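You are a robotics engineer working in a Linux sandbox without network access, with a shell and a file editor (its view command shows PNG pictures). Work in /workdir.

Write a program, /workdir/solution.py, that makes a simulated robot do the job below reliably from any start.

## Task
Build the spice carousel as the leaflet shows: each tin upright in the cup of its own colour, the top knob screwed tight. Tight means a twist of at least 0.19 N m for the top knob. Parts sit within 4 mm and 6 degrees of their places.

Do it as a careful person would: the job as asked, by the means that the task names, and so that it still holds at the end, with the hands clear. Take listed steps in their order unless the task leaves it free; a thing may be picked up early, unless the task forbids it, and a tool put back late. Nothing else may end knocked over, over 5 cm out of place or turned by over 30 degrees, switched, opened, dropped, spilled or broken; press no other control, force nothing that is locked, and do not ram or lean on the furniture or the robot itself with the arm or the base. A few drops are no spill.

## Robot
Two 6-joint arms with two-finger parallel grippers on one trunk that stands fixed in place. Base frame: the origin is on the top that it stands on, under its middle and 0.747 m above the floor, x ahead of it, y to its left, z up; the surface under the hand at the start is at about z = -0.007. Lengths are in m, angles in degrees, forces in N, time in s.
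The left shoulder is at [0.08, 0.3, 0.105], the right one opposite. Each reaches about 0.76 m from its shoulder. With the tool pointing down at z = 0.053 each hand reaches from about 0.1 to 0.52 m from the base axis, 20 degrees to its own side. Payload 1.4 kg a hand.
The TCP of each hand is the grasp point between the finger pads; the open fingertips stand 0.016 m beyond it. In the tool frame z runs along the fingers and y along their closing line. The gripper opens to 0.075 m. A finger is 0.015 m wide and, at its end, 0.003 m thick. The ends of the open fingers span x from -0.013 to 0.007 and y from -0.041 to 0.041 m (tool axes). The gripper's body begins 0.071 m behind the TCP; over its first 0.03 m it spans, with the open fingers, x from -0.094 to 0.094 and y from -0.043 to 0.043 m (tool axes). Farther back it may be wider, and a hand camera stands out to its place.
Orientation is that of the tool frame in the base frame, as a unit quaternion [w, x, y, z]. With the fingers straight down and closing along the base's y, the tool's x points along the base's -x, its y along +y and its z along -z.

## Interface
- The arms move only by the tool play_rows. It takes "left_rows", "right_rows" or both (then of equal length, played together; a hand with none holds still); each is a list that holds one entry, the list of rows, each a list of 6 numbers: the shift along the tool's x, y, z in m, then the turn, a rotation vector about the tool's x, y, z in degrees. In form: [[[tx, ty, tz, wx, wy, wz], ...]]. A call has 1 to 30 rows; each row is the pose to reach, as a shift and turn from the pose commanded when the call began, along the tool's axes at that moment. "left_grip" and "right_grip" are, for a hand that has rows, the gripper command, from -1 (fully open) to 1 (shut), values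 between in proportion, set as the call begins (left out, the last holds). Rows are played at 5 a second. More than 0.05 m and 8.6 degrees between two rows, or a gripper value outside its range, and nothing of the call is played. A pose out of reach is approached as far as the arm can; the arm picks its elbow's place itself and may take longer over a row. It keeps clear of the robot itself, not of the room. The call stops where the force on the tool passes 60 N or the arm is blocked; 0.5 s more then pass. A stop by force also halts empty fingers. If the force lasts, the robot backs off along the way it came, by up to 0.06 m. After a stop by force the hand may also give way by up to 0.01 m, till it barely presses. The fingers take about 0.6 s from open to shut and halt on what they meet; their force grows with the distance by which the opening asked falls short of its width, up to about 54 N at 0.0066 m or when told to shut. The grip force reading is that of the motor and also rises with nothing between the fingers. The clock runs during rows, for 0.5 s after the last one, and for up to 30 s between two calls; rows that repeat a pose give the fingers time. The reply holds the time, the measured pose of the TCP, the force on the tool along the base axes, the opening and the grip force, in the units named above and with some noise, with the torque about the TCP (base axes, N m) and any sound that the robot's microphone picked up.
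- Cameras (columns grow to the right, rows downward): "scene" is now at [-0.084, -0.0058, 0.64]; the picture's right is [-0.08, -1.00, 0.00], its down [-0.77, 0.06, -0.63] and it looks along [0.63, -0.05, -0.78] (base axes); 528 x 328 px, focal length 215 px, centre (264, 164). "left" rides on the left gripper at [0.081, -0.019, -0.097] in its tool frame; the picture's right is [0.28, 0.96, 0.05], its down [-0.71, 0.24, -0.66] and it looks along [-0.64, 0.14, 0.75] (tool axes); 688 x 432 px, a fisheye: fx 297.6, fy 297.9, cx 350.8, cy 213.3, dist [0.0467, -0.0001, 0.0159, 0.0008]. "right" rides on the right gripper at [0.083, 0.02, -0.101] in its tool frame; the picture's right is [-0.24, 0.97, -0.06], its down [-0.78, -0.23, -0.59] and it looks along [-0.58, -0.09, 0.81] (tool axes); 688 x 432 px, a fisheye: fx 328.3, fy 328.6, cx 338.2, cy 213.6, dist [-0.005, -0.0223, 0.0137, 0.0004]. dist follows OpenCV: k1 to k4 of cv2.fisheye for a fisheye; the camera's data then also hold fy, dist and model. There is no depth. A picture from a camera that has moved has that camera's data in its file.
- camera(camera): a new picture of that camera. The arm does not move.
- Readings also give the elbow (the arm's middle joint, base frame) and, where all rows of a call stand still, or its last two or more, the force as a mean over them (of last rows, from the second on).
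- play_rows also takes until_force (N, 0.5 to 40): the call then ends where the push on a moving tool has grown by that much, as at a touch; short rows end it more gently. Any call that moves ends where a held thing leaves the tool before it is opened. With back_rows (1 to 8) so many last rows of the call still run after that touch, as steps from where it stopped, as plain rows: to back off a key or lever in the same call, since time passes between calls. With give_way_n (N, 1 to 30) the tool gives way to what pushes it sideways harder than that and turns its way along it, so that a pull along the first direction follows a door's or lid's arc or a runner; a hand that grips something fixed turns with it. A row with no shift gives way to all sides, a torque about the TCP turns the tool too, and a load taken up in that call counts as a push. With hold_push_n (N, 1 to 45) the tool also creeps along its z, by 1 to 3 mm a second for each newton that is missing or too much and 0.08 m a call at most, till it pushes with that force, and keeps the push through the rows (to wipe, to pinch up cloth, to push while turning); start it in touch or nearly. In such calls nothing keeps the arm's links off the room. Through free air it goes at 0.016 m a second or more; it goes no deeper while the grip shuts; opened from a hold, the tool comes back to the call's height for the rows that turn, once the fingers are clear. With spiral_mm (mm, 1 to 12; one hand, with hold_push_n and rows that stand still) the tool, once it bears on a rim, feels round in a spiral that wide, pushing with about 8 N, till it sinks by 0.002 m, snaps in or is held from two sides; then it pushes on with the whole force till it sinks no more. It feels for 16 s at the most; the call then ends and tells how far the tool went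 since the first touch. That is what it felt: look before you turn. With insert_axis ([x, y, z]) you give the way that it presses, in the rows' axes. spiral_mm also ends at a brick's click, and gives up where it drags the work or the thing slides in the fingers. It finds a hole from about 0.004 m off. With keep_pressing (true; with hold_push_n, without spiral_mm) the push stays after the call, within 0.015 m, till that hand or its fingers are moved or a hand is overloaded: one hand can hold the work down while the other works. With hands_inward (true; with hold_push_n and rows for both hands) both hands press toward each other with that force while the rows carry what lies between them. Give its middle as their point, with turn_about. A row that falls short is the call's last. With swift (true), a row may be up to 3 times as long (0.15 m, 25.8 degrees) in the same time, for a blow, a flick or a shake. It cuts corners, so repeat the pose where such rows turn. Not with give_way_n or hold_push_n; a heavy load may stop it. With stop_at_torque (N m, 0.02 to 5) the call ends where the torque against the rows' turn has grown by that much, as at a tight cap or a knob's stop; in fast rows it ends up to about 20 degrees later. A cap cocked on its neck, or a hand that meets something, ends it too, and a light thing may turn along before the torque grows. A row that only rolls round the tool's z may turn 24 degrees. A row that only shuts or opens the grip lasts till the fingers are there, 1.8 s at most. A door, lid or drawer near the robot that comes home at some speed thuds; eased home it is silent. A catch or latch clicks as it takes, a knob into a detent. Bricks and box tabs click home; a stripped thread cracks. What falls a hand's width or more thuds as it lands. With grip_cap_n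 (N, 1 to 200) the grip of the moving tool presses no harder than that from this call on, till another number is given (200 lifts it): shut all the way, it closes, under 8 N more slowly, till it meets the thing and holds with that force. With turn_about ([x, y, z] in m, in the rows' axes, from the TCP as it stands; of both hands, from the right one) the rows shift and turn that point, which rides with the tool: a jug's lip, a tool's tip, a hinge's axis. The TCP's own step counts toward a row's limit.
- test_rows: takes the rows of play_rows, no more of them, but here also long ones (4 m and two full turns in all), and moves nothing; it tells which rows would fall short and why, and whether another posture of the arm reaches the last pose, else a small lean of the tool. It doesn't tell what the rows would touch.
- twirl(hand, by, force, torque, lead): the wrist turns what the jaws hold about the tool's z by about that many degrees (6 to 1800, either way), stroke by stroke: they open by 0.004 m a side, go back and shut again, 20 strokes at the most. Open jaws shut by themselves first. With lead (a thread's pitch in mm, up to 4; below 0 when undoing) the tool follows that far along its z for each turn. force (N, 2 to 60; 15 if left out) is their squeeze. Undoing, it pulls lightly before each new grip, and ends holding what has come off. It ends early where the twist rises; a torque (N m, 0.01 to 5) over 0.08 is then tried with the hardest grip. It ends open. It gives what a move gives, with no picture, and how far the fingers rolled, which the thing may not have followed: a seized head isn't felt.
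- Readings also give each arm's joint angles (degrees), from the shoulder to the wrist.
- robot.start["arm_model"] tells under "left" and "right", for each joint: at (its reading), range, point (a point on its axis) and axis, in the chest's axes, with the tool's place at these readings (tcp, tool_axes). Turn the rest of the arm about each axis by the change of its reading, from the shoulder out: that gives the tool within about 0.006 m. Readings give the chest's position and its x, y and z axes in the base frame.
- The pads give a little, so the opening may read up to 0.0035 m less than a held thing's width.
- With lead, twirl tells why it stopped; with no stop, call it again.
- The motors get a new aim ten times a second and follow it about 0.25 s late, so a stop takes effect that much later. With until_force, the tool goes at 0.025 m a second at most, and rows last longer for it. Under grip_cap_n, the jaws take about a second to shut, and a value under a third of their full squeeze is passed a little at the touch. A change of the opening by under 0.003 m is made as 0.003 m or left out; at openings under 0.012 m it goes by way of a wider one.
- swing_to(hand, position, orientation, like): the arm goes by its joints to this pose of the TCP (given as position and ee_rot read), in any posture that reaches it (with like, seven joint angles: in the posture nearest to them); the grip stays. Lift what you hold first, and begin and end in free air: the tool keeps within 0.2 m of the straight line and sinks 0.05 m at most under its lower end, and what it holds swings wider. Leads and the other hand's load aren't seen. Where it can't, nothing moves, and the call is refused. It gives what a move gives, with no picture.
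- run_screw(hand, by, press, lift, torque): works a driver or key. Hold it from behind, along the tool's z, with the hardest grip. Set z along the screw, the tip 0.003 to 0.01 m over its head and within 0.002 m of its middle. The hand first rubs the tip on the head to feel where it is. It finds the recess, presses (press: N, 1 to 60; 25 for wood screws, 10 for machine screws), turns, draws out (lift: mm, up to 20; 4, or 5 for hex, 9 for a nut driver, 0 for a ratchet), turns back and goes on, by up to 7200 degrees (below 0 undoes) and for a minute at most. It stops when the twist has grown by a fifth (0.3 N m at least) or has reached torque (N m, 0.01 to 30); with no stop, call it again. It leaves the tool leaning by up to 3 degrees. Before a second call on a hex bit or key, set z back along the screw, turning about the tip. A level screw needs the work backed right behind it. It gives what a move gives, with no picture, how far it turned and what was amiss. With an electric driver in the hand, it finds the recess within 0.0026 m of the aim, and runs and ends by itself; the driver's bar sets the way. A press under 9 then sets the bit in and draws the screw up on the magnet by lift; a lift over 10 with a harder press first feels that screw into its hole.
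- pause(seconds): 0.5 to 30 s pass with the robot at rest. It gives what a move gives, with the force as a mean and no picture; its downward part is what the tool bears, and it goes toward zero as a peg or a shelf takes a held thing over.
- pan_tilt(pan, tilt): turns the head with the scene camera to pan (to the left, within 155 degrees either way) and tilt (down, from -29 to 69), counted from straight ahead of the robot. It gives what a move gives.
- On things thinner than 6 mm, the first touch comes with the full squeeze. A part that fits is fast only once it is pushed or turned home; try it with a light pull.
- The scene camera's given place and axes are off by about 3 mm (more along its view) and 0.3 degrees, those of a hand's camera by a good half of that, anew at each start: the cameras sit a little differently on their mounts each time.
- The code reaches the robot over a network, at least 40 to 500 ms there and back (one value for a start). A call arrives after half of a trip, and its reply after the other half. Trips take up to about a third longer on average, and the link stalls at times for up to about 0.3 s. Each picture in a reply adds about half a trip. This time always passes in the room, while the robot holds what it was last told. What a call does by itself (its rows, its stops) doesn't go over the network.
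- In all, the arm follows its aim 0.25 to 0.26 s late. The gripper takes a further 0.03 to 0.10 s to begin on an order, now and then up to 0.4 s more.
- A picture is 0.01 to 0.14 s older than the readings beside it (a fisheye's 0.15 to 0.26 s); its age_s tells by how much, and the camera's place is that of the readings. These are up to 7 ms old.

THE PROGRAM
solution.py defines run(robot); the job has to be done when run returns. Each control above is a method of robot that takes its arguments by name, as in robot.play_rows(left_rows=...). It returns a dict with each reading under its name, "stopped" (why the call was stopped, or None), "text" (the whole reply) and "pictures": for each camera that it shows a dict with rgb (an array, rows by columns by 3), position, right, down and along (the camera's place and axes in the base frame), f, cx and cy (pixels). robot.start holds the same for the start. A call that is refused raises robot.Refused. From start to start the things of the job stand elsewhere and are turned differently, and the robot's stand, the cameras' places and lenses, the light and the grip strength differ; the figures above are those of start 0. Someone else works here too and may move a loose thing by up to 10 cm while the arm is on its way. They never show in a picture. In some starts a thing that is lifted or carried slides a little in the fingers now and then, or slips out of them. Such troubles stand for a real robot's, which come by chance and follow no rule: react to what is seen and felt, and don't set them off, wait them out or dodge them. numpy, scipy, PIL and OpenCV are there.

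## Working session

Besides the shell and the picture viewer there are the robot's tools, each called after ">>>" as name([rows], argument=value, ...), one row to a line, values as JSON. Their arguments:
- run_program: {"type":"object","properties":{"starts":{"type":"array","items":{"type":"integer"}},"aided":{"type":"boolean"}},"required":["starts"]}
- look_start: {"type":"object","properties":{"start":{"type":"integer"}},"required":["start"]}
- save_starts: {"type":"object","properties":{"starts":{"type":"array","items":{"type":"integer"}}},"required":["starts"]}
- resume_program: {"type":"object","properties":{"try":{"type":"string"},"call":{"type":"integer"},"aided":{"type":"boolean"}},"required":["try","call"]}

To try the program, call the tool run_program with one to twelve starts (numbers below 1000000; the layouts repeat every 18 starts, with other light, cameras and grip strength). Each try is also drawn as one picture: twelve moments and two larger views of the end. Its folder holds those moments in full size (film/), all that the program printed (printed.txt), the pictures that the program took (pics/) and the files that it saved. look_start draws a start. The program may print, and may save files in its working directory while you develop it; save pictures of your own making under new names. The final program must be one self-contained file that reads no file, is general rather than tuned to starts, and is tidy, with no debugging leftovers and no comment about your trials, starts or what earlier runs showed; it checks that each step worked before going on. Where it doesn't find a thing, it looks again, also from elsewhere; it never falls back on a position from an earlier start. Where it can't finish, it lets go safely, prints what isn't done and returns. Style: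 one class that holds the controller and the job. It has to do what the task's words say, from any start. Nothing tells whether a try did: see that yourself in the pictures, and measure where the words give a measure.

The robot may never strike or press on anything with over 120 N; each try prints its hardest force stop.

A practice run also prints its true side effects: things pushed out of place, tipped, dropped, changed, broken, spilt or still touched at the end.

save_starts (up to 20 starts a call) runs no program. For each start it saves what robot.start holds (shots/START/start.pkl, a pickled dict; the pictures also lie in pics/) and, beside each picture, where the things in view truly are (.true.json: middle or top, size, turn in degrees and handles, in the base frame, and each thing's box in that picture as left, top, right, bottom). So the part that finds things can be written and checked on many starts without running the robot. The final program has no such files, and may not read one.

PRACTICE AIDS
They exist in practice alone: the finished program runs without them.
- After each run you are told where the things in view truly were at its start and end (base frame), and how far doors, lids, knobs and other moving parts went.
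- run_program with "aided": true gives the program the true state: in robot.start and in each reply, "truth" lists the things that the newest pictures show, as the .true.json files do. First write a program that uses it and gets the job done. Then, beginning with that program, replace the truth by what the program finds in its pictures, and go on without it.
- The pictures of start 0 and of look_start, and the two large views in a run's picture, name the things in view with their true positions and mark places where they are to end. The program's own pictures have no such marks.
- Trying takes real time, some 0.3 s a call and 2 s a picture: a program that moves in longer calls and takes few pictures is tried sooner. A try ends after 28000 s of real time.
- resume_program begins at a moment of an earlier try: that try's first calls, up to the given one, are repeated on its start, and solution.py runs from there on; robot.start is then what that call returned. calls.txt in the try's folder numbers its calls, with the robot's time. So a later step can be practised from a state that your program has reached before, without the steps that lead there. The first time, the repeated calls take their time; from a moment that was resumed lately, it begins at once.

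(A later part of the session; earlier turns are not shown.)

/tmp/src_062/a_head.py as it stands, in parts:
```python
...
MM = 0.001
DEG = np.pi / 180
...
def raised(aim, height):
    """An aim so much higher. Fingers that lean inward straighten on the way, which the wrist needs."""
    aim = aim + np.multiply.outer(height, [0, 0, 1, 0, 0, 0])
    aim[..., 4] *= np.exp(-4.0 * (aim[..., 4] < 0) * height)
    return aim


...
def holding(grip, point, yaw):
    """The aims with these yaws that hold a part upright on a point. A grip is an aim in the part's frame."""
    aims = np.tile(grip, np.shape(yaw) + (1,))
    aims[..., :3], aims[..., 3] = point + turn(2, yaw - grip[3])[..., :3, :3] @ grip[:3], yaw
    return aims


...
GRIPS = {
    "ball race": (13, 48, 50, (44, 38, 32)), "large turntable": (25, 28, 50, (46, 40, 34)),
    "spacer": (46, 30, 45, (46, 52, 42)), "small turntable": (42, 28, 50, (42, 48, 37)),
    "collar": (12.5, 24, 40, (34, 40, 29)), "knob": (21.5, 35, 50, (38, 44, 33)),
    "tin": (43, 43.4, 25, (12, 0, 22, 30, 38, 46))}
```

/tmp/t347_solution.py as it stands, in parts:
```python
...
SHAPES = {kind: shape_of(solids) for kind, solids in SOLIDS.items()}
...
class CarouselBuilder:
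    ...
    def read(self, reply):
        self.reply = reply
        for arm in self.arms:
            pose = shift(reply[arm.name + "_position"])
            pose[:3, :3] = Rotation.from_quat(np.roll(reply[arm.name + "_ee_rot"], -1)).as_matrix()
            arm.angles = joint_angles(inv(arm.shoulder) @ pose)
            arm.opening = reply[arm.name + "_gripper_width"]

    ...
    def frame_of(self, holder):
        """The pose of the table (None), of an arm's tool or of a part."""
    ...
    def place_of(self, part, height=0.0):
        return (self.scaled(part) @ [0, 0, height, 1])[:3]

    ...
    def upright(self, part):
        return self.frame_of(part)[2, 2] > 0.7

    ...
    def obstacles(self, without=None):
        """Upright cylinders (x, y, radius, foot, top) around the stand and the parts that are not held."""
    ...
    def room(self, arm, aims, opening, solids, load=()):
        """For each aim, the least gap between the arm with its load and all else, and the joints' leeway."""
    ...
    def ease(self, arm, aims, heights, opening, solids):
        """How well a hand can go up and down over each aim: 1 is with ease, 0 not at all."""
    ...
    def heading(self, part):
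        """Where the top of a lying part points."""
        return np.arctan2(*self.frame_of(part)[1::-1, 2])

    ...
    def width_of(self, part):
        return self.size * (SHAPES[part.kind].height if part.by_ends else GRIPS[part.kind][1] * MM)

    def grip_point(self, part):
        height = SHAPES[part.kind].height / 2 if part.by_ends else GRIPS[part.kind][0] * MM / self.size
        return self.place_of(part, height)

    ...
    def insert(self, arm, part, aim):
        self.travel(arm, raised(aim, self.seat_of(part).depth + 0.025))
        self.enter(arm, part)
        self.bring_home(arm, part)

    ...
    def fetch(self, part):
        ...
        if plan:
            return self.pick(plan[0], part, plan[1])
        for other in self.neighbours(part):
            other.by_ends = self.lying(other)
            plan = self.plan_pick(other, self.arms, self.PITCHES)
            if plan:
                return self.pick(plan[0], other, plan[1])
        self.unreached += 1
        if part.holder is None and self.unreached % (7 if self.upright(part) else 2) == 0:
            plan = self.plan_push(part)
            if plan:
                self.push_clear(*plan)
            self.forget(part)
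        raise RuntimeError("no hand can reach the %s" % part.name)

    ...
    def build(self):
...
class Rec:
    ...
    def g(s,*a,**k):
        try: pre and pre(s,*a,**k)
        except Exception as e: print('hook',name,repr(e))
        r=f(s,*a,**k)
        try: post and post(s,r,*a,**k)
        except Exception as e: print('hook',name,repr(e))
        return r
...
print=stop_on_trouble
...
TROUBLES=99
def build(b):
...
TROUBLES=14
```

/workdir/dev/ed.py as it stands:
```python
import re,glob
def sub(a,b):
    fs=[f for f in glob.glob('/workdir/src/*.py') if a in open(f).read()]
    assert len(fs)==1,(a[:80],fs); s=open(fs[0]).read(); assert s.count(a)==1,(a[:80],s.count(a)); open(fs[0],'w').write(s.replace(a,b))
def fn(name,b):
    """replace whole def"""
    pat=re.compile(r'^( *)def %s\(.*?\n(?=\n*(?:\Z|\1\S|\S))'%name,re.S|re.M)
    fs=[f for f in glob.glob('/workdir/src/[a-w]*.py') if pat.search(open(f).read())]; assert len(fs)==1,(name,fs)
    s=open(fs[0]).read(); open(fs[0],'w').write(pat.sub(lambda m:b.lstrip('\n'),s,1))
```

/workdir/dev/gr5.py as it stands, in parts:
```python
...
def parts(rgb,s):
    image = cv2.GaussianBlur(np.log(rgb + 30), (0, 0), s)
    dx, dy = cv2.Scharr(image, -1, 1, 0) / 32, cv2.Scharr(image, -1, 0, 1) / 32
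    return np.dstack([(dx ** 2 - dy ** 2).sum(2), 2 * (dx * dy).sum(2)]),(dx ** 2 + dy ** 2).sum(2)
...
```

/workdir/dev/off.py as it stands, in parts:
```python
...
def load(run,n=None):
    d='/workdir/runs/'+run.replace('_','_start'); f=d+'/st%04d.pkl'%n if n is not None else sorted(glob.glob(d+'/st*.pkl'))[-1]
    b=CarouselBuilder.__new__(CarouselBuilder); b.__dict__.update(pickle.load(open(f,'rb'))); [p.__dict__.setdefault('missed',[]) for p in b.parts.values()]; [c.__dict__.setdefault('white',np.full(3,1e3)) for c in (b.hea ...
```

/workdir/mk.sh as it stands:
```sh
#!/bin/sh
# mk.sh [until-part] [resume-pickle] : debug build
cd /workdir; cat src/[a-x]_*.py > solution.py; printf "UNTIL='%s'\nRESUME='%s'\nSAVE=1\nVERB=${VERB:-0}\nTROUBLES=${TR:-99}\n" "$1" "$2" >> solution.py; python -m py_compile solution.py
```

>>> resume_program(try="063_start347", call=760, aided=true)

```text
start 347: the program ran to its end; ended at 2376 s after 349 calls; force stops 0; side effects: none; picture: runs/067_start347/film.png
truly, at the start (base frame, m): carousel base middle [0.177, 0.093, 0.095], turned 135.0 degrees; ball race middle [0.482, 0.056, 0.0], turned -156.0 degrees; paprika tin middle [0.38, -0.253, 0.021], turned 10.0 degrees; turmeric tin middle [0.182, -0.471, 0.021], turned -47.0 degrees; oregano tin middle [0.37, -0.163, 0.021], turned 121.0 degrees; cinnamon tin middle [0.291, -0.15, 0.021], turned -83.0 degrees; poppy tin middle [0.276, -0.223, 0.021], turned 53.0 degrees; garlic tin middle [0.176, -0.075, 0.021], turned 95.0 degrees; large turntable middle [0.362, 0.428, 0.012], turned -166.0 degrees; cumin tin middle [0.549, -0.266, 0.021], turned 136.0 degrees; sumac tin middle [0.416, -0.395, 0.021], turned -142.0 degrees; pepper tin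 middle [0.467, -0.116, 0.021], turned 129.0 degrees; ginger tin middle [0.159, -0.23, 0.021], turned 25.0 degrees; small turntable middle [0.438, 0.183, 0.022], turned -98.0 degrees; spacer column middle [0.322, -0.09, 0.022], turned 92.0 degrees; brass collar middle [0.312, -0.002, 0.0], turned 18.0 degrees
truly, at the end (base frame, m): paprika tin middle [0.107, 0.071, 0.057], turned 96.0 degrees; turmeric tin middle [0.162, 0.02, 0.057], turned 2.0 degrees; garlic tin middle [0.123, 0.144, 0.057], turned 94.0 degrees; large turntable middle [0.178, 0.093, 0.041], turned 167.0 degrees; cumin tin middle [0.188, 0.044, 0.148], turned -171.0 degrees; sumac tin middle [0.227, 0.104, 0.148], turned -91.0 degrees; pepper tin middle [0.166, 0.143, 0.148], turned 176.0 degrees; ginger tin middle [0.121, 0.078, 0.15], turned 98.0 degrees; small turntable middle [0.178, 0.093, 0.143], turned -122.0 degrees; top knob middle [0.178, 0.093, 0.202], turned 66.0 degrees
```

```bash
cd /workdir; cut -c1-200 runs/067_start347/out.txt | head -150
```

```text
  14 1386  inspect left (175 92 117)
  14 1386   base  size 0.971
  14 1386 left False
  14 1386  inspect left (175 92 117)
  19 1398   together left paprika True 0.66
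  19 1398   find left unknown []
  19 1398   base  size 0.976
  19 1398 left True
  19 1398  inspect left (176 92 117)
  19 1398   base  size 0.976
  19 1398 left True
  19 1398  inspect left (176 92 117)
  19 1398   base  size 0.976
  19 1398 left True
  19 1398  inspect right (176 92 117)
  26 1422   together right paprika True 0.61
  26 1422   base  size 0.980
  26 1422 right True
  26 1422  inspect right (176 93 118)
  30 1426   base  size 0.983
  30 1426 right True
  30 1426  inspect right (177 93 118)
  34 1431   base  size 0.984
  34 1431 right True
  34 1431  inspect right (177 92 118)
  34 1431   base  size 0.984
  34 1431 right True
  34 1431  inspect left (177 92 160)
  41 1455   base  size 0.985
  41 1455   audit view left cum:0.70/0.9/0.4 sum:0.77/0.4/0.5 pep:0.72/0.7/0.9 gin:0.22/2.8/0.3
  41 1455  inspect left (177 92 160)
  45 1459   base  size 0.985
  45 1459   audit view left cum:0.74/0.8/0.2 sum:0.76/0.4/0.2 pep:0.73/0.9/0.8 gin:0.14/2.9/0.4
  45 1459  inspect right (177 92 160)
  52 1482   base  size 0.985
  52 1482   audit view right cum:0.72/0.9/0.1 sum:0.68/0.3/0.1 pep:0.70/0.9/0.7 gin:0.20/3.0/0.5
  52 1482  inspect right (177 92 160)
  56 1487   base  size 0.985
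  56 1487   audit view right cum:0.84/0.9/0.1 sum:0.77/0.5/0.3 pep:-1.00/0.9/0.7 gin:0.14/3.1/0.5
  56 1487  audit ['ginger']
  56 1487 STEP ginger size 0.985 cpu 4
  56 1487  review ginger
  56 1487  inspect right (125 79 126)
  60 1493   base  size 0.985
  60 1493   tipped right True E(-0.8 -2.8 2.6)t69 68
  60 1493 STEP ginger size 0.985 cpu 6
  60 1493  confirm ginger E(-0.8 -2.8 2.6)t69
  60 1493  inspect left (142 87 146)
  67 1518   base  size 0.986
  67 1518   sure True
  67 1518 STEP ginger size 0.986 cpu 6
Trying again: no hand can reach the ginger
  67 1518 STEP ginger size 0.986 cpu 6
  67 1518  forget ginger (143 87 146)
Trying again: no hand can reach the ginger
  67 1518 STEP ginger size 0.986 cpu 23
  71 1548   find scene unknown ['ginger']
  76 1558  inspect left (143 87 0)
  81 1575   base  size 0.986
  81 1575  inspect left (143 87 0)
  85 1583   base  size 0.986
  85 1583  inspect right (143 87 0)
  93 1615   base  size 0.987
  93 1615  inspect right (143 87 0)
  97 1625   base E(-0.9 -1.8 2.6)t0 size 0.987
  97 1625  inspect left (221 114 0)
 104 1653   base E(-0.5 -1.9 3.0)t0 size 0.990
 104 1653  inspect left (221 114 0)
 108 1664   base E(-0.6 -1.9 3.2)t0 size 0.990
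 108 1664  inspect right (221 114 0)
 115 1693   base E(-0.6 -1.8 3.1)t0 size 0.990
 115 1693  inspect right (221 114 0)
 119 1703   base E(-0.6 -1.8 3.1)t0 size 0.990
 119 1703  inspect left (220 60 0)
 119 1703   base E(-0.6 -1.8 3.1)t0 size 0.990
 119 1703  inspect right (50 -340 0)
 119 1703   base E(-0.6 -1.8 3.1)t0 size 0.990
 119 1703  inspect left (50 460 0)
 125 1726   base  size 0.990
 125 1726  inspect left (50 260 0)
 125 1726   base  size 0.990
 125 1726  inspect left (50 60 0)
 125 1726   detour left (59 463 95)(109 -10 0)
 130 1741   base E(-0.6 -1.7 3.0)t0 size 0.990
 130 1741  inspect left (220 660 0)
 130 1741   detour left (2 190 126)(-77 30 -0)
 134 1755   base  size 0.990
 134 1755  inspect left (50 660 0)
 138 1764   base  size 0.990
 138 1764  inspect left (220 260 0)
 142 1773   base  size 0.990
 142 1773  inspect right (50 -140 0)
 149 1799   base E(-0.7 -1.8 3.1)t0 size 0.990
 149 1799  inspect left (220 460 0)
 155 1823   base E(-0.7 -1.8 3.1)t0 size 0.990
 155 1823  inspect right (220 -340 0)
 160 1841   base  size 0.990
 160 1841  inspect right (50 -540 0)
 164 1849   base  size 0.990
 164 1849  inspect right (220 -540 0)
 168 1858   base  size 0.990
 168 1858  inspect right (220 -140 0)
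 172 1866   base E(-0.7 -2.0 3.1)t0 size 0.990
 172 1866  inspect right (450 -540 0)
 176 1878   base  size 0.990
 176 1878  inspect right (450 -340 0)
 180 1887   base  size 0.990
 180 1887  inspect right (450 -140 0)
 184 1896   base  size 0.990
 184 1896  inspect left (450 60 0)
 191 1922   base  size 0.990
 191 1922  inspect left (450 260 0)
 195 1930   base  size 0.990
 195 1930  inspect left (450 460 0)
 199 1940   base  size 0.990
 199 1940  inspect left (450 660 0)
 203 1948   base  size 0.990
Trying again: not all parts can be found
 207 1956 STEP ginger size 0.990 cpu 128
 214 1968  inspect left (143 87 0)
 219 1983   base  size 0.990
 219 1983  inspect left (143 87 0)
 223 1991   base  size 0.990
 223 1991  inspect right (143 87 0)
 230 2020   base  size 0.990
 230 2020  inspect right (143 87 0)
 234 2029   base E(-0.6 -2.1 3.0)t0 size 0.990
 234 2029  inspect left (222 114 0)
 241 2056   base E(-0.6 -2.2 3.2)t0 size 0.991
 241 2056  inspect left (222 114 0)
 245 2064   base E(-0.5 -2.2 3.3)t0 size 0.991
 245 2064  inspect right (222 114 0)
 252 2090   base E(-0.5 -2.2 3.3)t0 size 0.991
 252 2090  inspect right (222 114 0)
 256 2100   base E(-0.6 -2.3 3.2)t0 size 0.991
 256 2100  inspect left (220 60 0)
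 256 2100   base E(-0.6 -2.3 3.2)t0 size 0.991
 256 2100  inspect right (50 -340 0)
 256 2100   base E(-0.6 -2.3 3.2)t0 size 0.991
 256 2100  inspect left (50 260 0)
 256 2100   base E(-0.6 -2.3 3.2)t0 size 0.991
 256 2100  inspect left (50 60 0)
 263 2128   base E(-0.6 -2.2 3.2)t0 size 0.991
 263 2128  inspect left (50 460 0)
 263 2128   detour left (2 190 126)(-77 30 -0)
 267 2143   base  size 0.991
 267 2143  inspect left (220 260 0)
 271 2151   base  size 0.991
 271 2151  inspect right (50 -140 0)
 278 2176   base E(-0.6 -2.3 3.2)t0 size 0.991
```

```bash
cd /workdir/dev; export OMP_NUM_THREADS=1; ls ../runs/067_start347/*.pkl; grep -n "^GRIPS" -A12 ../src/a_head.py; grep -n "^def holding" -A8 ../src/a_head.py;  grep -n "^def tool_pose" -A22 ../src/a_head.py; grep -n "^STAND\|^MAST\|^BODY\|^CUP_H\|^TALL\|^STACK\|^CUPS" -A1 ../src/a_head.py; cat > t67.py <<'EOF'
from off import *
b=load('067_347',60); g=b.parts['ginger']; print(b.frame_of(g), b.heading(g)/DEG, b.grip_point(g))
for ends in (0,1):
  g.by_ends=ends; h=GRIPS['tin'][0]*MM; pt=b.grip_point(g)-[0,0,h]
  for a in b.arms:
    for yaw in b.heading(g)+np.array([0,np.pi])+ends*np.pi/2:
      P=np.arange(-50,71,10); aims=np.array([holding(np.array([0,0,h,0,p*DEG,0]),pt,yaw) for p in P])
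      print(ends,a.name,round(yaw/DEG),'ease',b.ease(a,aims,(0,.03,.07),b.width_of(g)+b.SLACK,b.obstacles(g)).round(2))
      for H in (0,.03,.07):
        gp,lw=b.room(a,raised(aims,H),b.width_of(g)+b.SLACK,b.obstacles(g)); print('    ',H,(gp*1000).round().clip(-99),(lw/DEG).round())
EOF
python t67.py
```

```text
../runs/067_start347/log.pkl
../runs/067_start347/st0056.pkl
../runs/067_start347/st0060.pkl
../runs/067_start347/st0067.pkl
../runs/067_start347/st0207.pkl
221:GRIPS = {
222-    "ball race": (13, 48, 50, (44, 38, 32)), "large turntable": (25, 28, 50, (46, 40, 34)),
223-    "spacer": (46, 30, 45, (46, 52, 42)), "small turntable": (42, 28, 50, (42, 48, 37)),
224-    "collar": (12.5, 24, 40, (34, 40, 29)), "knob": (21.5, 35, 50, (38, 44, 33)),
225-    "tin": (43, 43.4, 25, (12, 0, 22, 30, 38, 46))}
138:def holding(grip, point, yaw):
139-    """The aims with these yaws that hold a part upright on a point. A grip is an aim in the part's frame."""
140-    aims = np.tile(grip, np.shape(yaw) + (1,))
141-    aims[..., :3], aims[..., 3] = point + turn(2, yaw - grip[3])[..., :3, :3] @ grip[:3], yaw
142-    return aims
143-
144-
145-def hand_balls(opening, camera):
146-    """Balls (x, y, z, radius) that fill fingers, gripper body and camera, in the tool frame."""
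126:def tool_pose(aim):
127-    return (shift(aim[..., :3]) @ turn(2, aim[..., 3]) @ turn(0, aim[..., 5])
128-            @ turn(1, np.pi - aim[..., 4]) @ inv(PAD))
129-
130-
131-def aim_of(tool):
132-    closing = tool[:3, 1]
133-    yaw, bank = np.arctan2(-closing[0], closing[1]), np.arcsin(closing[2])
134-    ahead = (turn(0, -bank) @ turn(2, -yaw) @ tool)[:3, 2]
135-    return np.r_[(tool @ PAD)[:3, 3], yaw, np.arctan2(ahead[0], -ahead[2]), bank]
136-
137-
138-def holding(grip, point, yaw):
139-    """The aims with these yaws that hold a part upright on a point. A grip is an aim in the part's frame."""
140-    aims = np.tile(grip, np.shape(yaw) + (1,))
141-    aims[..., :3], aims[..., 3] = point + turn(2, yaw - grip[3])[..., :3, :3] @ grip[:3], yaw
142-    return aims
143-
144-
145-def hand_balls(opening, camera):
146-    """Balls (x, y, z, radius) that fill fingers, gripper body and camera, in the tool frame."""
147-    balls = []
148-    for z in (14.5, 10, 5, -1, -8, -16, -25, -35, -46, -59):
166:MAST = np.array([(-0.27 * z, 0, z, 0.04) for z in np.arange(0, 0.6, 0.04)])
167-# What the robot keeps its hands off: the mast, and the plates under the shoulders.
168:BODY = np.vstack([MAST[:10], (0, 0, 0, 0.06)] + [(0.06, y, 0.025, 0.047) for y in (-0.372, -0.228, 0.228, 0.372)])
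169-# Foot of the mast, shoulders and their plates as upright cylinders (x, y, radius, height).
170:STAND = [(0, 0, 0.055, 0.1)] + [
171-    (0.06, side * y, radius, height) for side in (-1, 1)
--
185:CUPS = {"large turntable": (("paprika", "turmeric", "oregano", "cinnamon", "poppy", "garlic"), 75),
186-        "small turntable": (("cumin", "sumac", "pepper", "ginger"), 51)}
--
214:TALL = {"tin": [90], "spacer": [90], "knob": [97, 69]}  # the kinds that can lie on their side, and their tilts then
215-# The parts that go on the post, and how high their feet come to lie (mm).
216:STACK = {"ball race": 18, "large turntable": 30, "spacer": 66, "small turntable": 122, "collar": 178, "knob": 192.5}
217-# The leaflet's order. Tins go in by opposite pairs, which keeps their turntable level.
[[-0.353  0.462 -0.814  0.142]
 [-0.131 -0.886 -0.446  0.087]
 [-0.926 -0.051  0.373  0.146]
 [ 0.     0.     0.     1.   ]] -151.28912171527722 [0.107 0.068 0.162]
0 left -151 ease [-55.28 -55.28 -55.28 -55.28 -55.28 -55.28 -55.28 -55.28 -60.09 -60.09 -60.09 -60.09 -60.09]
     0 [-99. -99. -99. -99.  19.  18.  18.  18.  17.   4. -99. -99. -99.] [-18. -13.  -9.  -5.  -2.   1.   3.   3.   3.   0.  -5. -12. -23.]
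     0.03 [-99. -99. -99. -99. -99. -99. -99. -99. -99. -99. -99. -99. -99.] [-22. -18. -14. -11.  -8.  -6.  -4.  -4.  -4.  -7. -12. -19. -29.]
     0.07 [-99. -99. -99. -99. -99. -99. -99. -99. -99. -99. -99. -99. -99.] [-28. -26. -23. -20. -18. -16. -14. -13. -14. -16. -21. -28. -39.]
0 left 29 ease [-49.37 -49.37 -49.37 -49.37 -49.37 -49.37 -49.37 -49.37 -57.94 -57.94 -57.94 -57.94 -57.94]
     0 [-34. -25. -13.  -7.  -2.   1.   7. -99. -99. -99. -99. -99. -99.] [ -0.   2.   3.   3.   2.   0.  -3.  -7. -12. -19. -26. -33. -40.]
     0.03 [-99. -99. -99. -99. -99. -99. -99. -99. -99. -99. -99. -99. -99.] [ -6.  -5.  -4.  -4.  -5.  -6.  -9. -14. -19. -26. -33. -40. -47.]
     0.07 [-99. -99. -99. -99. -99. -99. -99. -99. -99. -99. -99. -99. -99.] [-14. -13. -13. -13. -14. -16. -19. -24. -29. -36. -42. -49. -56.]
0 right -151 ease [ -2.15  -0.94   0.02 -47.39 -47.39 -47.39 -47.39 -47.39 -47.39 -47.39 -47.39 -47.39 -47.39]
     0 [-45. -20.   2.  19.  19.  18. -99. -99. -99. -99. -99. -99. -99.] [ 17.  15.  13.  10.   6.  -0. -10. -20. -34. -57. -57. -57. -57.]
     0.03 [-25.  -3.  20.  31.  38. -99. -99. -99. -99. -99. -99. -99. -99.] [ 16.  14.  12.   7.  -1.  -8. -19. -31. -57. -57. -57. -57. -57.]
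     0.07 [  1.  22.  35. -99. -99. -99. -99. -99. -99. -99. -99. -99. -99.] [ 12.   6.   0.  -6. -13. -21. -41. -57. -57. -57. -57. -57. -57.]
0 right 29 ease [-59.72 -59.72 -59.72 -59.72 -59.72 -59.72 -59.72 -59.72  -0.52  -1.47  -1.64  -1.78  -1.69]
     0 [-99. -99. -99. -99. -99. -99.   7.   4.  -9. -25. -27. -30. -28.] [-57. -57. -57. -33. -17.  -7.   2.  10.  18.  25.  33.  35.  24.]
     0.03 [-99. -99. -99. -99. -99. -99. -99.  12.  -6. -17. -28. -25. -28.] [-57. -57. -57. -57. -57. -17.  -6.   3.  11.  18.  26.  34.  25.]
     0.07 [-99. -99. -99. -99. -99. -99. -99. -99.   2.  -8. -21. -22. -23.] [-57. -57. -57. -57. -57. -57. -27. -11.  -1.   8.  16.  25.  25.]
1 left -61 ease [-59.76 -59.76 -59.76 -59.76 -59.76 -59.76 -59.76  -0.95  -0.72  -0.58  -0.16  -0.14  -0.16]
     0 [-99. -99. -99. -99. -99. -15. -15. -16. -12. -10.  -3.  -2.  -3.] [-36. -29. -22. -14.  -6.   2.  11.  20.  28.  37.  40.  31.  22.]
     0.03 [-99. -99. -99. -99. -99. -99.  -9.  -7.  -6.  -5.  -2.   2.   3.] [-39. -33. -27. -20. -12.  -5.   4.  13.  22.  31.  40.  36.  27.]
     0.07 [-99. -99. -99. -99. -99. -99. -99.   4.   4.   4.   4.   4.   5.] [-46. -41. -35. -28. -22. -15.  -5.   4.  13.  23.  32.  40.  31.]
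1 left 119 ease [-33.62 -33.62 -33.62 -33.62 -33.62 -33.62 -33.62 -33.62 -48.63 -48.63 -48.63 -48.63 -48.63]
     0 [-99. -99. -99. -99. -99. -99. -99. -99. -99. -99. -99. -99. -99.] [-39. -40. -43. -45. -48. -51. -53. -55. -57. -59. -61. -62. -64.]
     0.03 [-99. -99. -99. -99. -99. -99. -99. -99. -99. -99. -99. -99. -99.] [-40. -41. -44. -46. -49. -51. -53. -56. -58. -59. -61. -63. -64.]
     0.07 [-99. -99. -99. -99. -99. -99. -99. -99. -99. -99. -99. -99. -99.] [-41. -43. -45. -47. -49. -51. -54. -56. -58. -59. -61. -68. -74.]
1 right -61 ease [-43.26 -43.26 -43.26 -43.26 -43.26 -43.26 -43.26 -43.26 -43.26 -43.26 -43.26 -43.26 -43.26]
     0 [-99. -99. -99. -99. -99. -99. -99. -99. -99. -99. -99. -99. -99.] [-21. -19. -19. -20. -22. -25. -29. -33. -57. -57. -57. -57. -57.]
     0.03 [-99. -99. -99. -99. -99. -99. -99. -99. -99. -99. -99. -99. -99.] [-19. -18. -19. -20. -22. -25. -29. -39. -57. -57. -57. -57. -57.]
     0.07 [-99. -99. -99. -99. -99. -99. -99. -99. -99. -99. -99. -99. -99.] [-18. -18. -19. -21. -23. -25. -57. -57. -57. -57. -57. -57. -57.]
1 right 119 ease [-61.14 -61.14 -61.14 -61.14 -61.14 -61.14 -61.14 -61.14  -0.97  -0.96  -0.84  -0.74  -0.77]
     0 [-99. -99. -99. -99. -99. -99. -14. -16. -16. -16. -14. -12. -13.] [-57. -57. -57. -57. -57.  -8.   5.  16.  28.  39.  50.  41.  34.]
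     0.03 [-99. -99. -99. -99. -99. -99. -99.  -9.  -9.  -9.  -9.  -8.  -7.] [-57. -57. -57. -57. -57. -22.  -4.   9.  20.  32.  45.  41.  34.]
     0.07 [-99. -99. -99. -99. -99. -99. -99. -99.   3.   3.   2.   2.   1.] [-57. -57. -57. -57. -57. -57. -57.  -4.  10.  22.  35.  41.  34.]
```

```bash
cd /workdir/dev && cat > /tmp/e3.py <<'EOF'
import sys; sys.path.insert(0,'/workdir/dev')
from ed import *
sub('''        if part.holder is None and self.unreached % (7 if self.upright(part) else 2) == 0:
''','''        loose = part.holder is None and self.place_of(part, SHAPES[part.kind].height / 2)[2] < 0.04
        if loose and self.unreached % (7 if self.upright(part) else 2) == 0:
''')
EOF
python /tmp/e3.py; cd ..; cat > h347.sh <<'EOF'
cd /workdir; sh mk.sh ''; sed -n '/^def build(b)/,$p' /tmp/t347_solution.py | sed 's/p.done=p.sure=True/p.done=p.sure=True; p.tries=1/; s/TROUBLES=14/TROUBLES=16/' >> solution.py
sed -i "s#else: s=CarouselBuilder(R)#else: st=R.start; R.start=pickle.load(open('/workdir/shots/347/start.pkl','rb')); s=CarouselBuilder(R); s.read(st)#" solution.py; python -m py_compile solution.py
EOF
sh h347.sh; tail -22 solution.py | cut -c1-150
```

```text
SAVE=1
VERB=0
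TROUBLES=99
def build(b):
    b.state[:2]=0.985,0.006; b.cov[0,0]=.01**2; b.cov[1,1]=.002**2
    b.attach(b.base,None,shift([.1777,.093,0]),spread(1.5,0,0,0)); b.base.sure=True
    for n in ORDER:
        p=b.parts[n]; s=b.seat_of(p); yaw={'large turntable':167+30,'small turntable':-122+45}.get(n,0)
        b.attach(p,s.holder,shift(s.point)@turn(2,yaw*DEG),spread(.5,.3,.3,2)); p.done=p.sure=True; p.tries=1
    b.twists=[.45]; b.threaded=True
    b.rise()
    for a in b.arms: b.park(a)
    for pan in (38,-35,3):
        b.read(b.robot.pan_tilt(pan=pan,tilt=58)); v=b.picture(b.head); b.measure(v,b.known()); b.map_table(v)
    for a in b.arms:
        for d,side in ((.33,0),(.3,-40),(.25,40),(.22,-30)):
            b.inspect(a,b.place_of(b.base,.12),d,side); say(b,a.name,a.aligned)
    b.attempt(b.audit,b.parts['small turntable']); b.assemble('knob')
    for _ in range(6): b.attempt(b.withdraw)
    print([n for n in ORDER if not b.parts[n].done])
CarouselBuilder.build=build
TROUBLES=16
```

>>> resume_program(try="063_start347", call=760, aided=true)

```text
start 347: the program ran to its end; ended at 1600 s after 102 calls; force stops 0; side effects: none; picture: runs/068_start347/film.png
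truly, at the start (base frame, m): carousel base middle [0.177, 0.093, 0.095], turned 135.0 degrees; ball race middle [0.482, 0.056, 0.0], turned -156.0 degrees; paprika tin middle [0.38, -0.253, 0.021], turned 10.0 degrees; turmeric tin middle [0.182, -0.471, 0.021], turned -47.0 degrees; oregano tin middle [0.37, -0.163, 0.021], turned 121.0 degrees; cinnamon tin middle [0.291, -0.15, 0.021], turned -83.0 degrees; poppy tin middle [0.276, -0.223, 0.021], turned 53.0 degrees; garlic tin middle [0.176, -0.075, 0.021], turned 95.0 degrees; large turntable middle [0.362, 0.428, 0.012], turned -166.0 degrees; cumin tin middle [0.549, -0.266, 0.021], turned 136.0 degrees; sumac tin middle [0.416, -0.395, 0.021], turned -142.0 degrees; pepper tin middle [0.467, -0.116, 0.021], turned 129.0 degrees; ginger tin middle [0.159, -0.23, 0.021], turned 25.0 degrees; small turntable middle [0.438, 0.183, 0.022], turned -98.0 degrees; spacer column middle [0.322, -0.09, 0.022], turned 92.0 degrees; brass collar middle [0.312, -0.002, 0.0], turned 18.0 degrees
truly, at the end (base frame, m): paprika tin middle [0.107, 0.071, 0.057], turned 96.0 degrees; turmeric tin middle [0.162, 0.02, 0.057], turned 2.0 degrees; poppy tin middle [0.193, 0.166, 0.057], turned 143.0 degrees; garlic tin middle [0.123, 0.144, 0.057], turned 94.0 degrees; large turntable middle [0.178, 0.093, 0.041], turned 167.0 degrees; cumin tin middle [0.188, 0.044, 0.148], turned -171.0 degrees; sumac tin middle [0.227, 0.104, 0.148], turned -91.0 degrees; pepper tin middle [0.167, 0.143, 0.148], turned 176.0 degrees; ginger tin middle [0.129, 0.082, 0.148], turned -114.0 degrees; small turntable middle [0.178, 0.093, 0.143], turned -122.0 degrees; spacer column middle [0.178, 0.093, 0.087], turned 117.0 degrees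; brass collar middle [0.178, 0.093, 0.176], turned 93.0 degrees; top knob middle [0.178, 0.093, 0.202], turned 66.0 degrees
```

```bash
cd /workdir; cut -c1-170 runs/068_start347/out.txt | sed -n '38,140p'
```

```text
  56 1488   base  size 0.985
  56 1488   audit view right cum:0.86/0.9/0.1 sum:0.72/0.5/0.4 pep:0.75/1.0/0.7 gin:0.17/3.3/0.6
  56 1488  audit ['ginger']
  56 1488 STEP ginger size 0.985 cpu 5
  56 1488  review ginger
  56 1488  inspect right (125 80 126)
  60 1493   base  size 0.985
  60 1493   tipped right True E(-0.6 -2.0 2.7)t69 68
  60 1493 STEP ginger size 0.985 cpu 6
  60 1493  confirm ginger E(-0.6 -2.0 2.7)t69
  60 1493  inspect left (142 88 146)
  67 1519   base  size 0.985
  67 1519   sure True
  67 1519 STEP ginger size 0.985 cpu 6
Trying again: no hand can reach the ginger
  67 1519 STEP ginger size 0.985 cpu 7
Trying again: no hand can reach the ginger
  67 1519 STEP ginger size 0.985 cpu 7
Trying again: no hand can reach the ginger
  67 1519 STEP ginger size 0.985 cpu 7
Trying again: no hand can reach the ginger
  67 1519 STEP ginger size 0.985 cpu 7
Trying again: no hand can reach the ginger
  67 1519 STEP ginger size 0.985 cpu 7
Trying again: no hand can reach the ginger
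  67 1519 STEP ginger size 0.985 cpu 7
Trying again: no hand can reach the ginger
  67 1519 STEP ginger size 0.985 cpu 7
Trying again: no hand can reach the ginger
  67 1519 STEP ginger size 0.985 cpu 7
Trying again: no hand can reach the ginger
  67 1519 STEP ginger size 0.985 cpu 7
  67 1519  pick right ginger (108 69 161)(-153 -30 0)
  70 1532   detour right (-229 -670 240)(-128 45 0)
  75 1548   spot ginger 0.84 #25 E(-0.5 -1.8 2.4)t69 
  81 1557   held w (0.3) lag (-3.1 -2.6 -3.3)
  81 1557 STEP ginger size 0.985 cpu 9
  81 1557  insert right ginger (128 81 169)(19 38 0)
  81 1557   detour right (107 69 231)(-153 -23 0)
  86 1570   spot ginger 0.79 #28 E(0.9 -0.9 2.2)t1 (-0 0 43)(0 39 0)
  95 1580   creep 9 lag (-0.0 -0.6 0.6) TRUE(1.0 -0.7)t1
  95 1580    h (16.1) depth (-4.6) lag (-0.0 -0.6 0.6) F [-1.1, -1.5, -2.0] (130 81 164)t1
  96 1582    h (1.1) depth (10.4) lag (-0.1 0.7 -0.9) F [-0.2, 1.1, -0.7] (129 82 149)t1
  99 1585   spot ginger 0.81 #29 E(-1.9 -1.4 2.4)t0 off(-0.6 0.1 -0.1)0.5
[]
END real 209 sim 1600 cpu 11
```

```bash
cd /workdir; sh mk.sh ''; awk 'length>120' src/[a-w]_*.py; cp -r src /tmp/src_069
```

```text
(no output)
```

>>> run_program(starts=[360,363,365,368,370,374,375,377], aided=true)

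```text
start 360: the program ran to its end; ended at 1726 s after 929 calls; force stops 0; side effects: none; picture: runs/069_start360/film.png
truly, at the start (base frame, m): carousel base middle [0.385, 0.194, 0.095], turned -108.0 degrees; ball race middle [0.099, 0.143, -0.001], turned -8.0 degrees; paprika tin middle [0.22, -0.112, 0.021], turned 116.0 degrees; turmeric tin middle [0.138, 0.063, 0.021], turned 134.0 degrees; oregano tin middle [0.288, -0.291, 0.021], turned -60.0 degrees; cinnamon tin middle [0.465, 0.016, 0.021], turned 67.0 degrees; poppy tin middle [0.38, -0.016, 0.021], turned 176.0 degrees; garlic tin middle [0.333, -0.195, 0.021], turned 26.0 degrees; large turntable middle [0.411, 0.57, 0.011], turned 119.0 degrees; cumin tin middle [0.48, 0.106, 0.021], turned 108.0 degrees; sumac tin middle [0.459, -0.138, 0.021], turned -69.0 degrees; pepper tin middle [0.227, 0.146, 0.021], turned 146.0 degrees; ginger tin middle [0.325, 0.079, 0.021], turned 144.0 degrees; small turntable middle [0.478, 0.339, 0.021], turned -92.0 degrees; spacer column middle [0.295, -0.071, 0.021], turned 151.0 degrees; brass collar middle [0.346, -0.096, -0.001], turned 178.0 degrees
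truly, at the end (base frame, m): turmeric tin middle [0.322, 0.238, 0.056], turned -106.0 degrees; oregano tin middle [0.313, 0.165, 0.056], turned -80.0 degrees; cinnamon tin middle [0.374, 0.12, 0.056], turned 88.0 degrees; poppy tin middle [0.441, 0.15, 0.056], turned -154.0 degrees; large turntable middle [0.382, 0.194, 0.041], turned 54.0 degrees; cumin tin middle [0.391, 0.145, 0.148], turned 88.0 degrees; sumac tin middle [0.432, 0.204, 0.148], turned -10.0 degrees; pepper tin middle [0.373, 0.245, 0.148], turned 76.0 degrees; ginger tin middle [0.332, 0.186, 0.148], turned -176.0 degrees; small turntable middle [0.382, 0.194, 0.142], turned -125.0 degrees; brass collar middle [0.382, 0.194, 0.176], turned -172.0 degrees; top knob middle [0.382, 0.194, 0.202], turned 180.0 degrees

start 363: the program ran to its end; ended at 1642 s after 829 calls; force stops 0; side effects: none; picture: runs/069_start363/film.png
truly, at the start (base frame, m): carousel base middle [0.227, 0.171, 0.093], turned -30.0 degrees; ball race middle [0.359, 0.007, 0.002], turned -15.0 degrees; paprika tin middle [0.532, -0.203, 0.022], turned -21.0 degrees; turmeric tin middle [0.489, -0.279, 0.022], turned -132.0 degrees; oregano tin middle [0.367, 0.067, 0.022], turned -75.0 degrees; cinnamon tin middle [0.455, 0.003, 0.022], turned 67.0 degrees; poppy tin middle [0.4, -0.175, 0.022], turned 127.0 degrees; garlic tin middle [0.164, -0.453, 0.022], turned -42.0 degrees; large turntable middle [0.274, 0.438, 0.013], turned -114.0 degrees; cumin tin middle [0.366, -0.281, 0.022], turned 57.0 degrees; sumac tin middle [0.144, 0.011, 0.022], turned 52.0 degrees; pepper tin middle [0.208, -0.253, 0.022], turned 95.0 degrees; ginger tin middle [0.434, -0.108, 0.022], turned -7.0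 degrees; small turntable middle [0.417, 0.222, 0.023], turned -84.0 degrees; spacer column middle [0.486, -0.099, 0.023], turned -87.0 degrees; brass collar middle [0.21, -0.168, 0.002], turned 163.0 degrees
truly, at the end (base frame, m): paprika tin middle [0.163, 0.202, 0.056], turned 36.0 degrees; turmeric tin middle [0.168, 0.132, 0.056], turned -81.0 degrees; oregano tin middle [0.232, 0.101, 0.056], turned -27.0 degrees; poppy tin middle [0.286, 0.212, 0.056], turned 145.0 degrees; garlic tin middle [0.221, 0.244, 0.056], turned -12.0 degrees; large turntable middle [0.227, 0.172, 0.042], turned 124.0 degrees; cumin tin middle [0.244, 0.126, 0.144], turned 137.0 degrees; sumac tin middle [0.273, 0.189, 0.144], turned 143.0 degrees; pepper tin middle [0.21, 0.218, 0.144], turned 125.0 degrees; ginger tin middle [0.182, 0.155, 0.144], turned -7.0 degrees; small turntable middle [0.227, 0.172, 0.139], turned -115.0 degrees; brass collar middle [0.227, 0.172, 0.171], turned 130.0 degrees; top knob middle [0.227, 0.172, 0.195], turned 153.0 degrees

start 365: the program ran to its end; ended at 1495 s after 753 calls; force stops 0; side effects: none; picture: runs/069_start365/film.png
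truly, at the start (base frame, m): carousel base middle [0.177, 0.093, 0.095], turned 135.0 degrees; ball race middle [0.482, 0.056, 0.0], turned -156.0 degrees; paprika tin middle [0.38, -0.253, 0.021], turned 10.0 degrees; turmeric tin middle [0.182, -0.471, 0.021], turned -47.0 degrees; oregano tin middle [0.37, -0.163, 0.021], turned 121.0 degrees; cinnamon tin middle [0.291, -0.15, 0.021], turned -83.0 degrees; poppy tin middle [0.276, -0.223, 0.021], turned 53.0 degrees; garlic tin middle [0.176, -0.075, 0.021], turned 95.0 degrees; large turntable middle [0.362, 0.428, 0.012], turned -166.0 degrees; cumin tin middle [0.549, -0.266, 0.021], turned 136.0 degrees; sumac tin middle [0.416, -0.395, 0.021], turned -142.0 degrees; pepper tin middle [0.467, -0.116, 0.021], turned 129.0 degrees; ginger tin middle [0.159, -0.23, 0.021], turned 25.0 degrees; small turntable middle [0.438, 0.183, 0.022], turned -98.0 degrees; spacer column middle [0.322, -0.09, 0.022], turned 92.0 degrees; brass collar middle [0.312, -0.002, 0.0], turned 18.0 degrees
truly, at the end (base frame, m): paprika tin middle [0.103, 0.078, 0.057], turned 88.0 degrees; turmeric tin middle [0.153, 0.024, 0.057], turned 3.0 degrees; cinnamon tin middle [0.247, 0.112, 0.057], turned -65.0 degrees; poppy tin middle [0.196, 0.165, 0.057], turned 132.0 degrees; garlic tin middle [0.125, 0.148, 0.057], turned 85.0 degrees; large turntable middle [0.175, 0.095, 0.041], turned 163.0 degrees; cumin tin middle [0.19, 0.045, 0.148], turned -174.0 degrees; sumac tin middle [0.223, 0.109, 0.148], turned -102.0 degrees; pepper tin middle [0.161, 0.143, 0.148], turned -170.0 degrees; ginger tin middle [0.127, 0.08, 0.148], turned 58.0 degrees; small turntable middle [0.175, 0.094, 0.143], turned -118.0 degrees;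 brass collar middle [0.175, 0.095, 0.176], turned 97.0 degrees; top knob middle [0.176, 0.095, 0.202], turned 64.0 degrees

start 368: the program ran to its end; ended at 1272 s after 765 calls; force stops 0; side effects: none; picture: runs/069_start368/film.png
truly, at the start (base frame, m): carousel base middle [0.324, 0.216, 0.104], turned -14.0 degrees; ball race middle [0.452, 0.187, 0.005], turned -53.0 degrees; paprika tin middle [0.448, -0.036, 0.027], turned 76.0 degrees; turmeric tin middle [0.009, -0.163, 0.027], turned -147.0 degrees; oregano tin middle [0.178, 0.277, 0.027], turned -79.0 degrees; cinnamon tin middle [0.164, 0.106, 0.027], turned -5.0 degrees; poppy tin middle [0.267, -0.114, 0.027], turned -137.0 degrees; garlic tin middle [0.456, -0.128, 0.027], turned 47.0 degrees; large turntable middle [0.201, 0.583, 0.017], turned -72.0 degrees; cumin tin middle [0.347, 0.036, 0.027], turned 137.0 degrees; sumac tin middle [0.191, -0.047, 0.027], turned 155.0 degrees; pepper tin middle [0.307, 0.357, 0.027], turned -96.0 degrees; ginger tin middle [0.532, -0.073, 0.027], turned -14.0 degrees; small turntable middle [0.453, 0.404, 0.027], turned -75.0 degrees; spacer column middle [0.356, -0.099, 0.027], turned 141.0 degrees; brass collar middle [0.45, 0.276, 0.005], turned 64.0 degrees
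truly, at the end (base frame, m): paprika tin middle [0.279, 0.154, 0.064], turned 85.0 degrees; turmeric tin middle [0.355, 0.147, 0.064], turned -130.0 degrees; poppy tin middle [0.291, 0.286, 0.064], turned -69.0 degrees; garlic tin middle [0.248, 0.223, 0.064], turned 107.0 degrees; large turntable middle [0.323, 0.216, 0.048], turned -155.0 degrees; cumin tin middle [0.363, 0.183, 0.158], turned 158.0 degrees; sumac tin middle [0.357, 0.256, 0.158], turned -125.0 degrees; pepper tin middle [0.285, 0.249, 0.158], turned -86.0 degrees; ginger tin middle [0.289, 0.175, 0.158], turned 16.0 degrees; small turntable middle [0.324, 0.216, 0.153], turned -85.0 degrees; brass collar middle [0.324, 0.216, 0.187], turned -62.0 degrees; top knob middle [0.324, 0.216, 0.214], turned -17.0 degrees

start 370: the program ran to its end; ended at 1551 s after 802 calls; force stops 0; side effects: none; picture: runs/069_start370/film.png
truly, at the start (base frame, m): carousel base middle [0.17, 0.018, 0.096], turned -122.0 degrees; ball race middle [0.51, -0.114, -0.002], turned 57.0 degrees; paprika tin middle [0.525, -0.416, 0.02], turned -88.0 degrees; turmeric tin middle [0.275, -0.515, 0.02], turned 124.0 degrees; oregano tin middle [0.133, -0.186, 0.02], turned 110.0 degrees; cinnamon tin middle [0.373, -0.327, 0.02], turned -178.0 degrees; poppy tin middle [0.402, -0.454, 0.02], turned -10.0 degrees; garlic tin middle [0.085, -0.563, 0.02], turned 149.0 degrees; large turntable middle [0.248, 0.304, 0.01], turned 85.0 degrees; cumin tin middle [0.287, -0.292, 0.02], turned -170.0 degrees; pepper tin middle [0.51, -0.197, 0.02], turned 40.0 degrees; ginger tin middle [0.457, -0.267, 0.02], turned -135.0 degrees; small turntable middle [0.448, 0.014, 0.021], turned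 -95.0 degrees; spacer column middle [0.28, -0.178, 0.021], turned 15.0 degrees; brass collar middle [0.337, -0.206, -0.002], turned -147.0 degrees; top knob middle [0.41, -0.138, 0.009], turned 148.0 degrees
truly, at the end (base frame, m): paprika tin middle [0.242, 0.0, 0.057], turned -9.0 degrees; turmeric tin middle [0.217, 0.072, 0.057], turned -106.0 degrees; oregano tin middle [0.142, 0.087, 0.057], turned 119.0 degrees; cinnamon tin middle [0.092, 0.028, 0.057], turned -158.0 degrees; poppy tin middle [0.118, -0.045, 0.057], turned 140.0 degrees; garlic tin middle [0.192, -0.058, 0.057], turned -102.0 degrees; large turntable middle [0.167, 0.014, 0.041], turned -41.0 degrees; cumin tin middle [0.175, -0.037, 0.151], turned -89.0 degrees; sumac tin middle [0.217, 0.024, 0.151], turned 151.0 degrees; pepper tin middle [0.157, 0.065, 0.151], turned 111.0 degrees; ginger tin middle [0.115, 0.005, 0.151], turned -106.0 degrees; small turntable middle [0.166, 0.014, 0.145], turned -124.0 degrees; brass collar middle [0.167, 0.014, 0.18], turned -107.0 degrees; top knob middle [0.167, 0.014, 0.206], turned 133.0 degrees

start 374: the program ran to its end; ended at 1334 s after 793 calls; force stops 0; side effects: none; picture: runs/069_start374/film.png
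truly, at the start (base frame, m): carousel base middle [0.276, 0.157, 0.102], turned -77.0 degrees; ball race middle [0.095, 0.171, 0.003], turned 152.0 degrees; paprika tin middle [0.446, 0.124, 0.025], turned -160.0 degrees; turmeric tin middle [0.221, -0.074, 0.025], turned -44.0 degrees; oregano tin middle [0.284, -0.188, 0.025], turned -102.0 degrees; cinnamon tin middle [0.097, 0.082, 0.025], turned 71.0 degrees; poppy tin middle [0.424, -0.172, 0.025], turned 160.0 degrees; garlic tin middle [0.218, 0.05, 0.025], turned -54.0 degrees; large turntable middle [0.225, 0.494, 0.015], turned 15.0 degrees; cumin tin middle [0.337, -0.049, 0.025], turned 176.0 degrees; sumac tin middle [0.396, 0.246, 0.025], turned -96.0 degrees; pepper tin middle [0.452, 0.054, 0.025], turned 171.0 degrees; ginger tin middle [0.456, -0.033, 0.025], turned 4.0 degrees; small turntable middle [0.439, 0.417, 0.026], turned 99.0 degrees; spacer column middle [0.26, 0.294, 0.026], turned -38.0 degrees; brass collar middle [0.4, 0.108, 0.003], turned -166.0 degrees
truly, at the end (base frame, m): oregano tin middle [0.295, 0.232, 0.062], turned -113.0 degrees; cinnamon tin middle [0.221, 0.21, 0.062], turned 171.0 degrees; poppy tin middle [0.202, 0.135, 0.062], turned -130.0 degrees; garlic tin middle [0.258, 0.083, 0.062], turned -63.0 degrees; large turntable middle [0.276, 0.157, 0.046], turned -74.0 degrees; cumin tin middle [0.275, 0.208, 0.157], turned 154.0 degrees; sumac tin middle [0.224, 0.154, 0.157], turned 154.0 degrees; pepper tin middle [0.278, 0.104, 0.157], turned 111.0 degrees; ginger tin middle [0.329, 0.158, 0.157], turned 44.0 degrees; small turntable middle [0.276, 0.156, 0.151], turned 47.0 degrees; brass collar middle [0.276, 0.157, 0.186], turned 124.0 degrees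; top knob middle [0.276, 0.157, 0.213], turned -27.0 degrees

start 375: the program ran to its end; ended at 1512 s after 788 calls; force stops 0; side effects: none; picture: runs/069_start375/film.png
truly, at the start (base frame, m): carousel base middle [0.241, 0.351, 0.092], turned -81.0 degrees; ball race middle [0.411, 0.178, -0.002], turned -125.0 degrees; paprika tin middle [0.25, -0.078, 0.019], turned 21.0 degrees; turmeric tin middle [0.04, -0.131, 0.019], turned -62.0 degrees; oregano tin middle [0.394, -0.094, 0.019], turned -81.0 degrees; cinnamon tin middle [0.324, 0.028, 0.019], turned 60.0 degrees; poppy tin middle [0.208, 0.189, 0.019], turned 68.0 degrees; garlic tin middle [0.464, 0.044, 0.019], turned 141.0 degrees; large turntable middle [0.376, 0.57, 0.01], turned 163.0 degrees; cumin tin middle [0.456, -0.184, 0.019], turned 60.0 degrees; sumac tin middle [0.229, -0.305, 0.019], turned -10.0 degrees; pepper tin middle [0.241, 0.084, 0.019], turned 7.0 degrees; ginger tin middle [0.381, -0.162, 0.019], turned 152.0 degrees; small turntable middle [0.464, 0.31, 0.019], turned -112.0 degrees; spacer column middle [0.212, 0.024, 0.019], turned 120.0 degrees; brass collar middle [0.399, 0.099, -0.002], turned -178.0 degrees
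truly, at the end (base frame, m): paprika tin middle [0.157, 0.48, 0.054], turned 144.0 degrees; turmeric tin middle [0.133, 0.411, 0.054], turned 136.0 degrees; oregano tin middle [0.182, 0.357, 0.054], turned 39.0 degrees; cinnamon tin middle [0.253, 0.371, 0.054], turned 123.0 degrees; large turntable middle [0.205, 0.426, 0.039], turned 102.0 degrees; cumin tin middle [0.254, 0.419, 0.144], turned 99.0 degrees; sumac tin middle [0.212, 0.475, 0.144], turned 149.0 degrees; pepper tin middle [0.155, 0.432, 0.144], turned 87.0 degrees; ginger tin middle [0.198, 0.376, 0.144], turned -109.0 degrees; small turntable middle [0.205, 0.426, 0.139], turned -53.0 degrees; brass collar middle [0.205, 0.426, 0.172], turned -129.0 degrees; top knob middle [0.205, 0.426, 0.197], turned 41.0 degrees

start 377: the program ran to its end; ended at 1606 s after 880 calls; force stops 0; side effects: none; picture: runs/069_start377/film.png
truly, at the start (base frame, m): carousel base middle [0.171, 0.121, 0.097], turned 161.0 degrees; ball race middle [0.462, 0.069, -0.002], turned 26.0 degrees; paprika tin middle [0.375, 0.071, 0.02], turned 31.0 degrees; turmeric tin middle [0.26, -0.33, 0.02], turned 138.0 degrees; oregano tin middle [0.048, -0.149, 0.02], turned -84.0 degrees; cinnamon tin middle [0.263, -0.017, 0.02], turned -5.0 degrees; poppy tin middle [0.507, -0.256, 0.02], turned -63.0 degrees; garlic tin middle [0.303, -0.12, 0.02], turned 85.0 degrees; large turntable middle [0.207, 0.509, 0.011], turned 65.0 degrees; cumin tin middle [0.399, -0.155, 0.02], turned -33.0 degrees; sumac tin middle [0.185, -0.257, 0.02], turned 143.0 degrees; pepper tin middle [0.374, -0.069, 0.02], turned -143.0 degrees; ginger tin middle [0.237, -0.104, 0.02], turned -108.0 degrees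; small turntable middle [0.4, 0.24, 0.021], turned -108.0 degrees; spacer column middle [0.194, -0.02, 0.021], turned -120.0 degrees; brass collar middle [0.528, -0.125, -0.002], turned 36.0 degrees
truly, at the end (base frame, m): paprika tin middle [0.19, 0.05, 0.057], turned 8.0 degrees; oregano tin middle [0.211, 0.181, 0.057], turned -25.0 degrees; cinnamon tin middle [0.135, 0.192, 0.057], turned 66.0 degrees; poppy tin middle [0.088, 0.133, 0.057], turned 17.0 degrees; garlic tin middle [0.115, 0.061, 0.057], turned -175.0 degrees; large turntable middle [0.163, 0.121, 0.041], turned -99.0 degrees; cumin tin middle [0.135, 0.077, 0.151], turned 37.0 degrees; sumac tin middle [0.206, 0.093, 0.151], turned 158.0 degrees; pepper tin middle [0.193, 0.165, 0.151], turned -143.0 degrees; ginger tin middle [0.119, 0.15, 0.151], turned -88.0 degrees; small turntable middle [0.163, 0.121, 0.145], turned -168.0 degrees; brass collar middle [0.163, 0.121, 0.18], turned 95.0 degrees; top knob middle [0.163, 0.121, 0.206], turned 29.0 degrees
```

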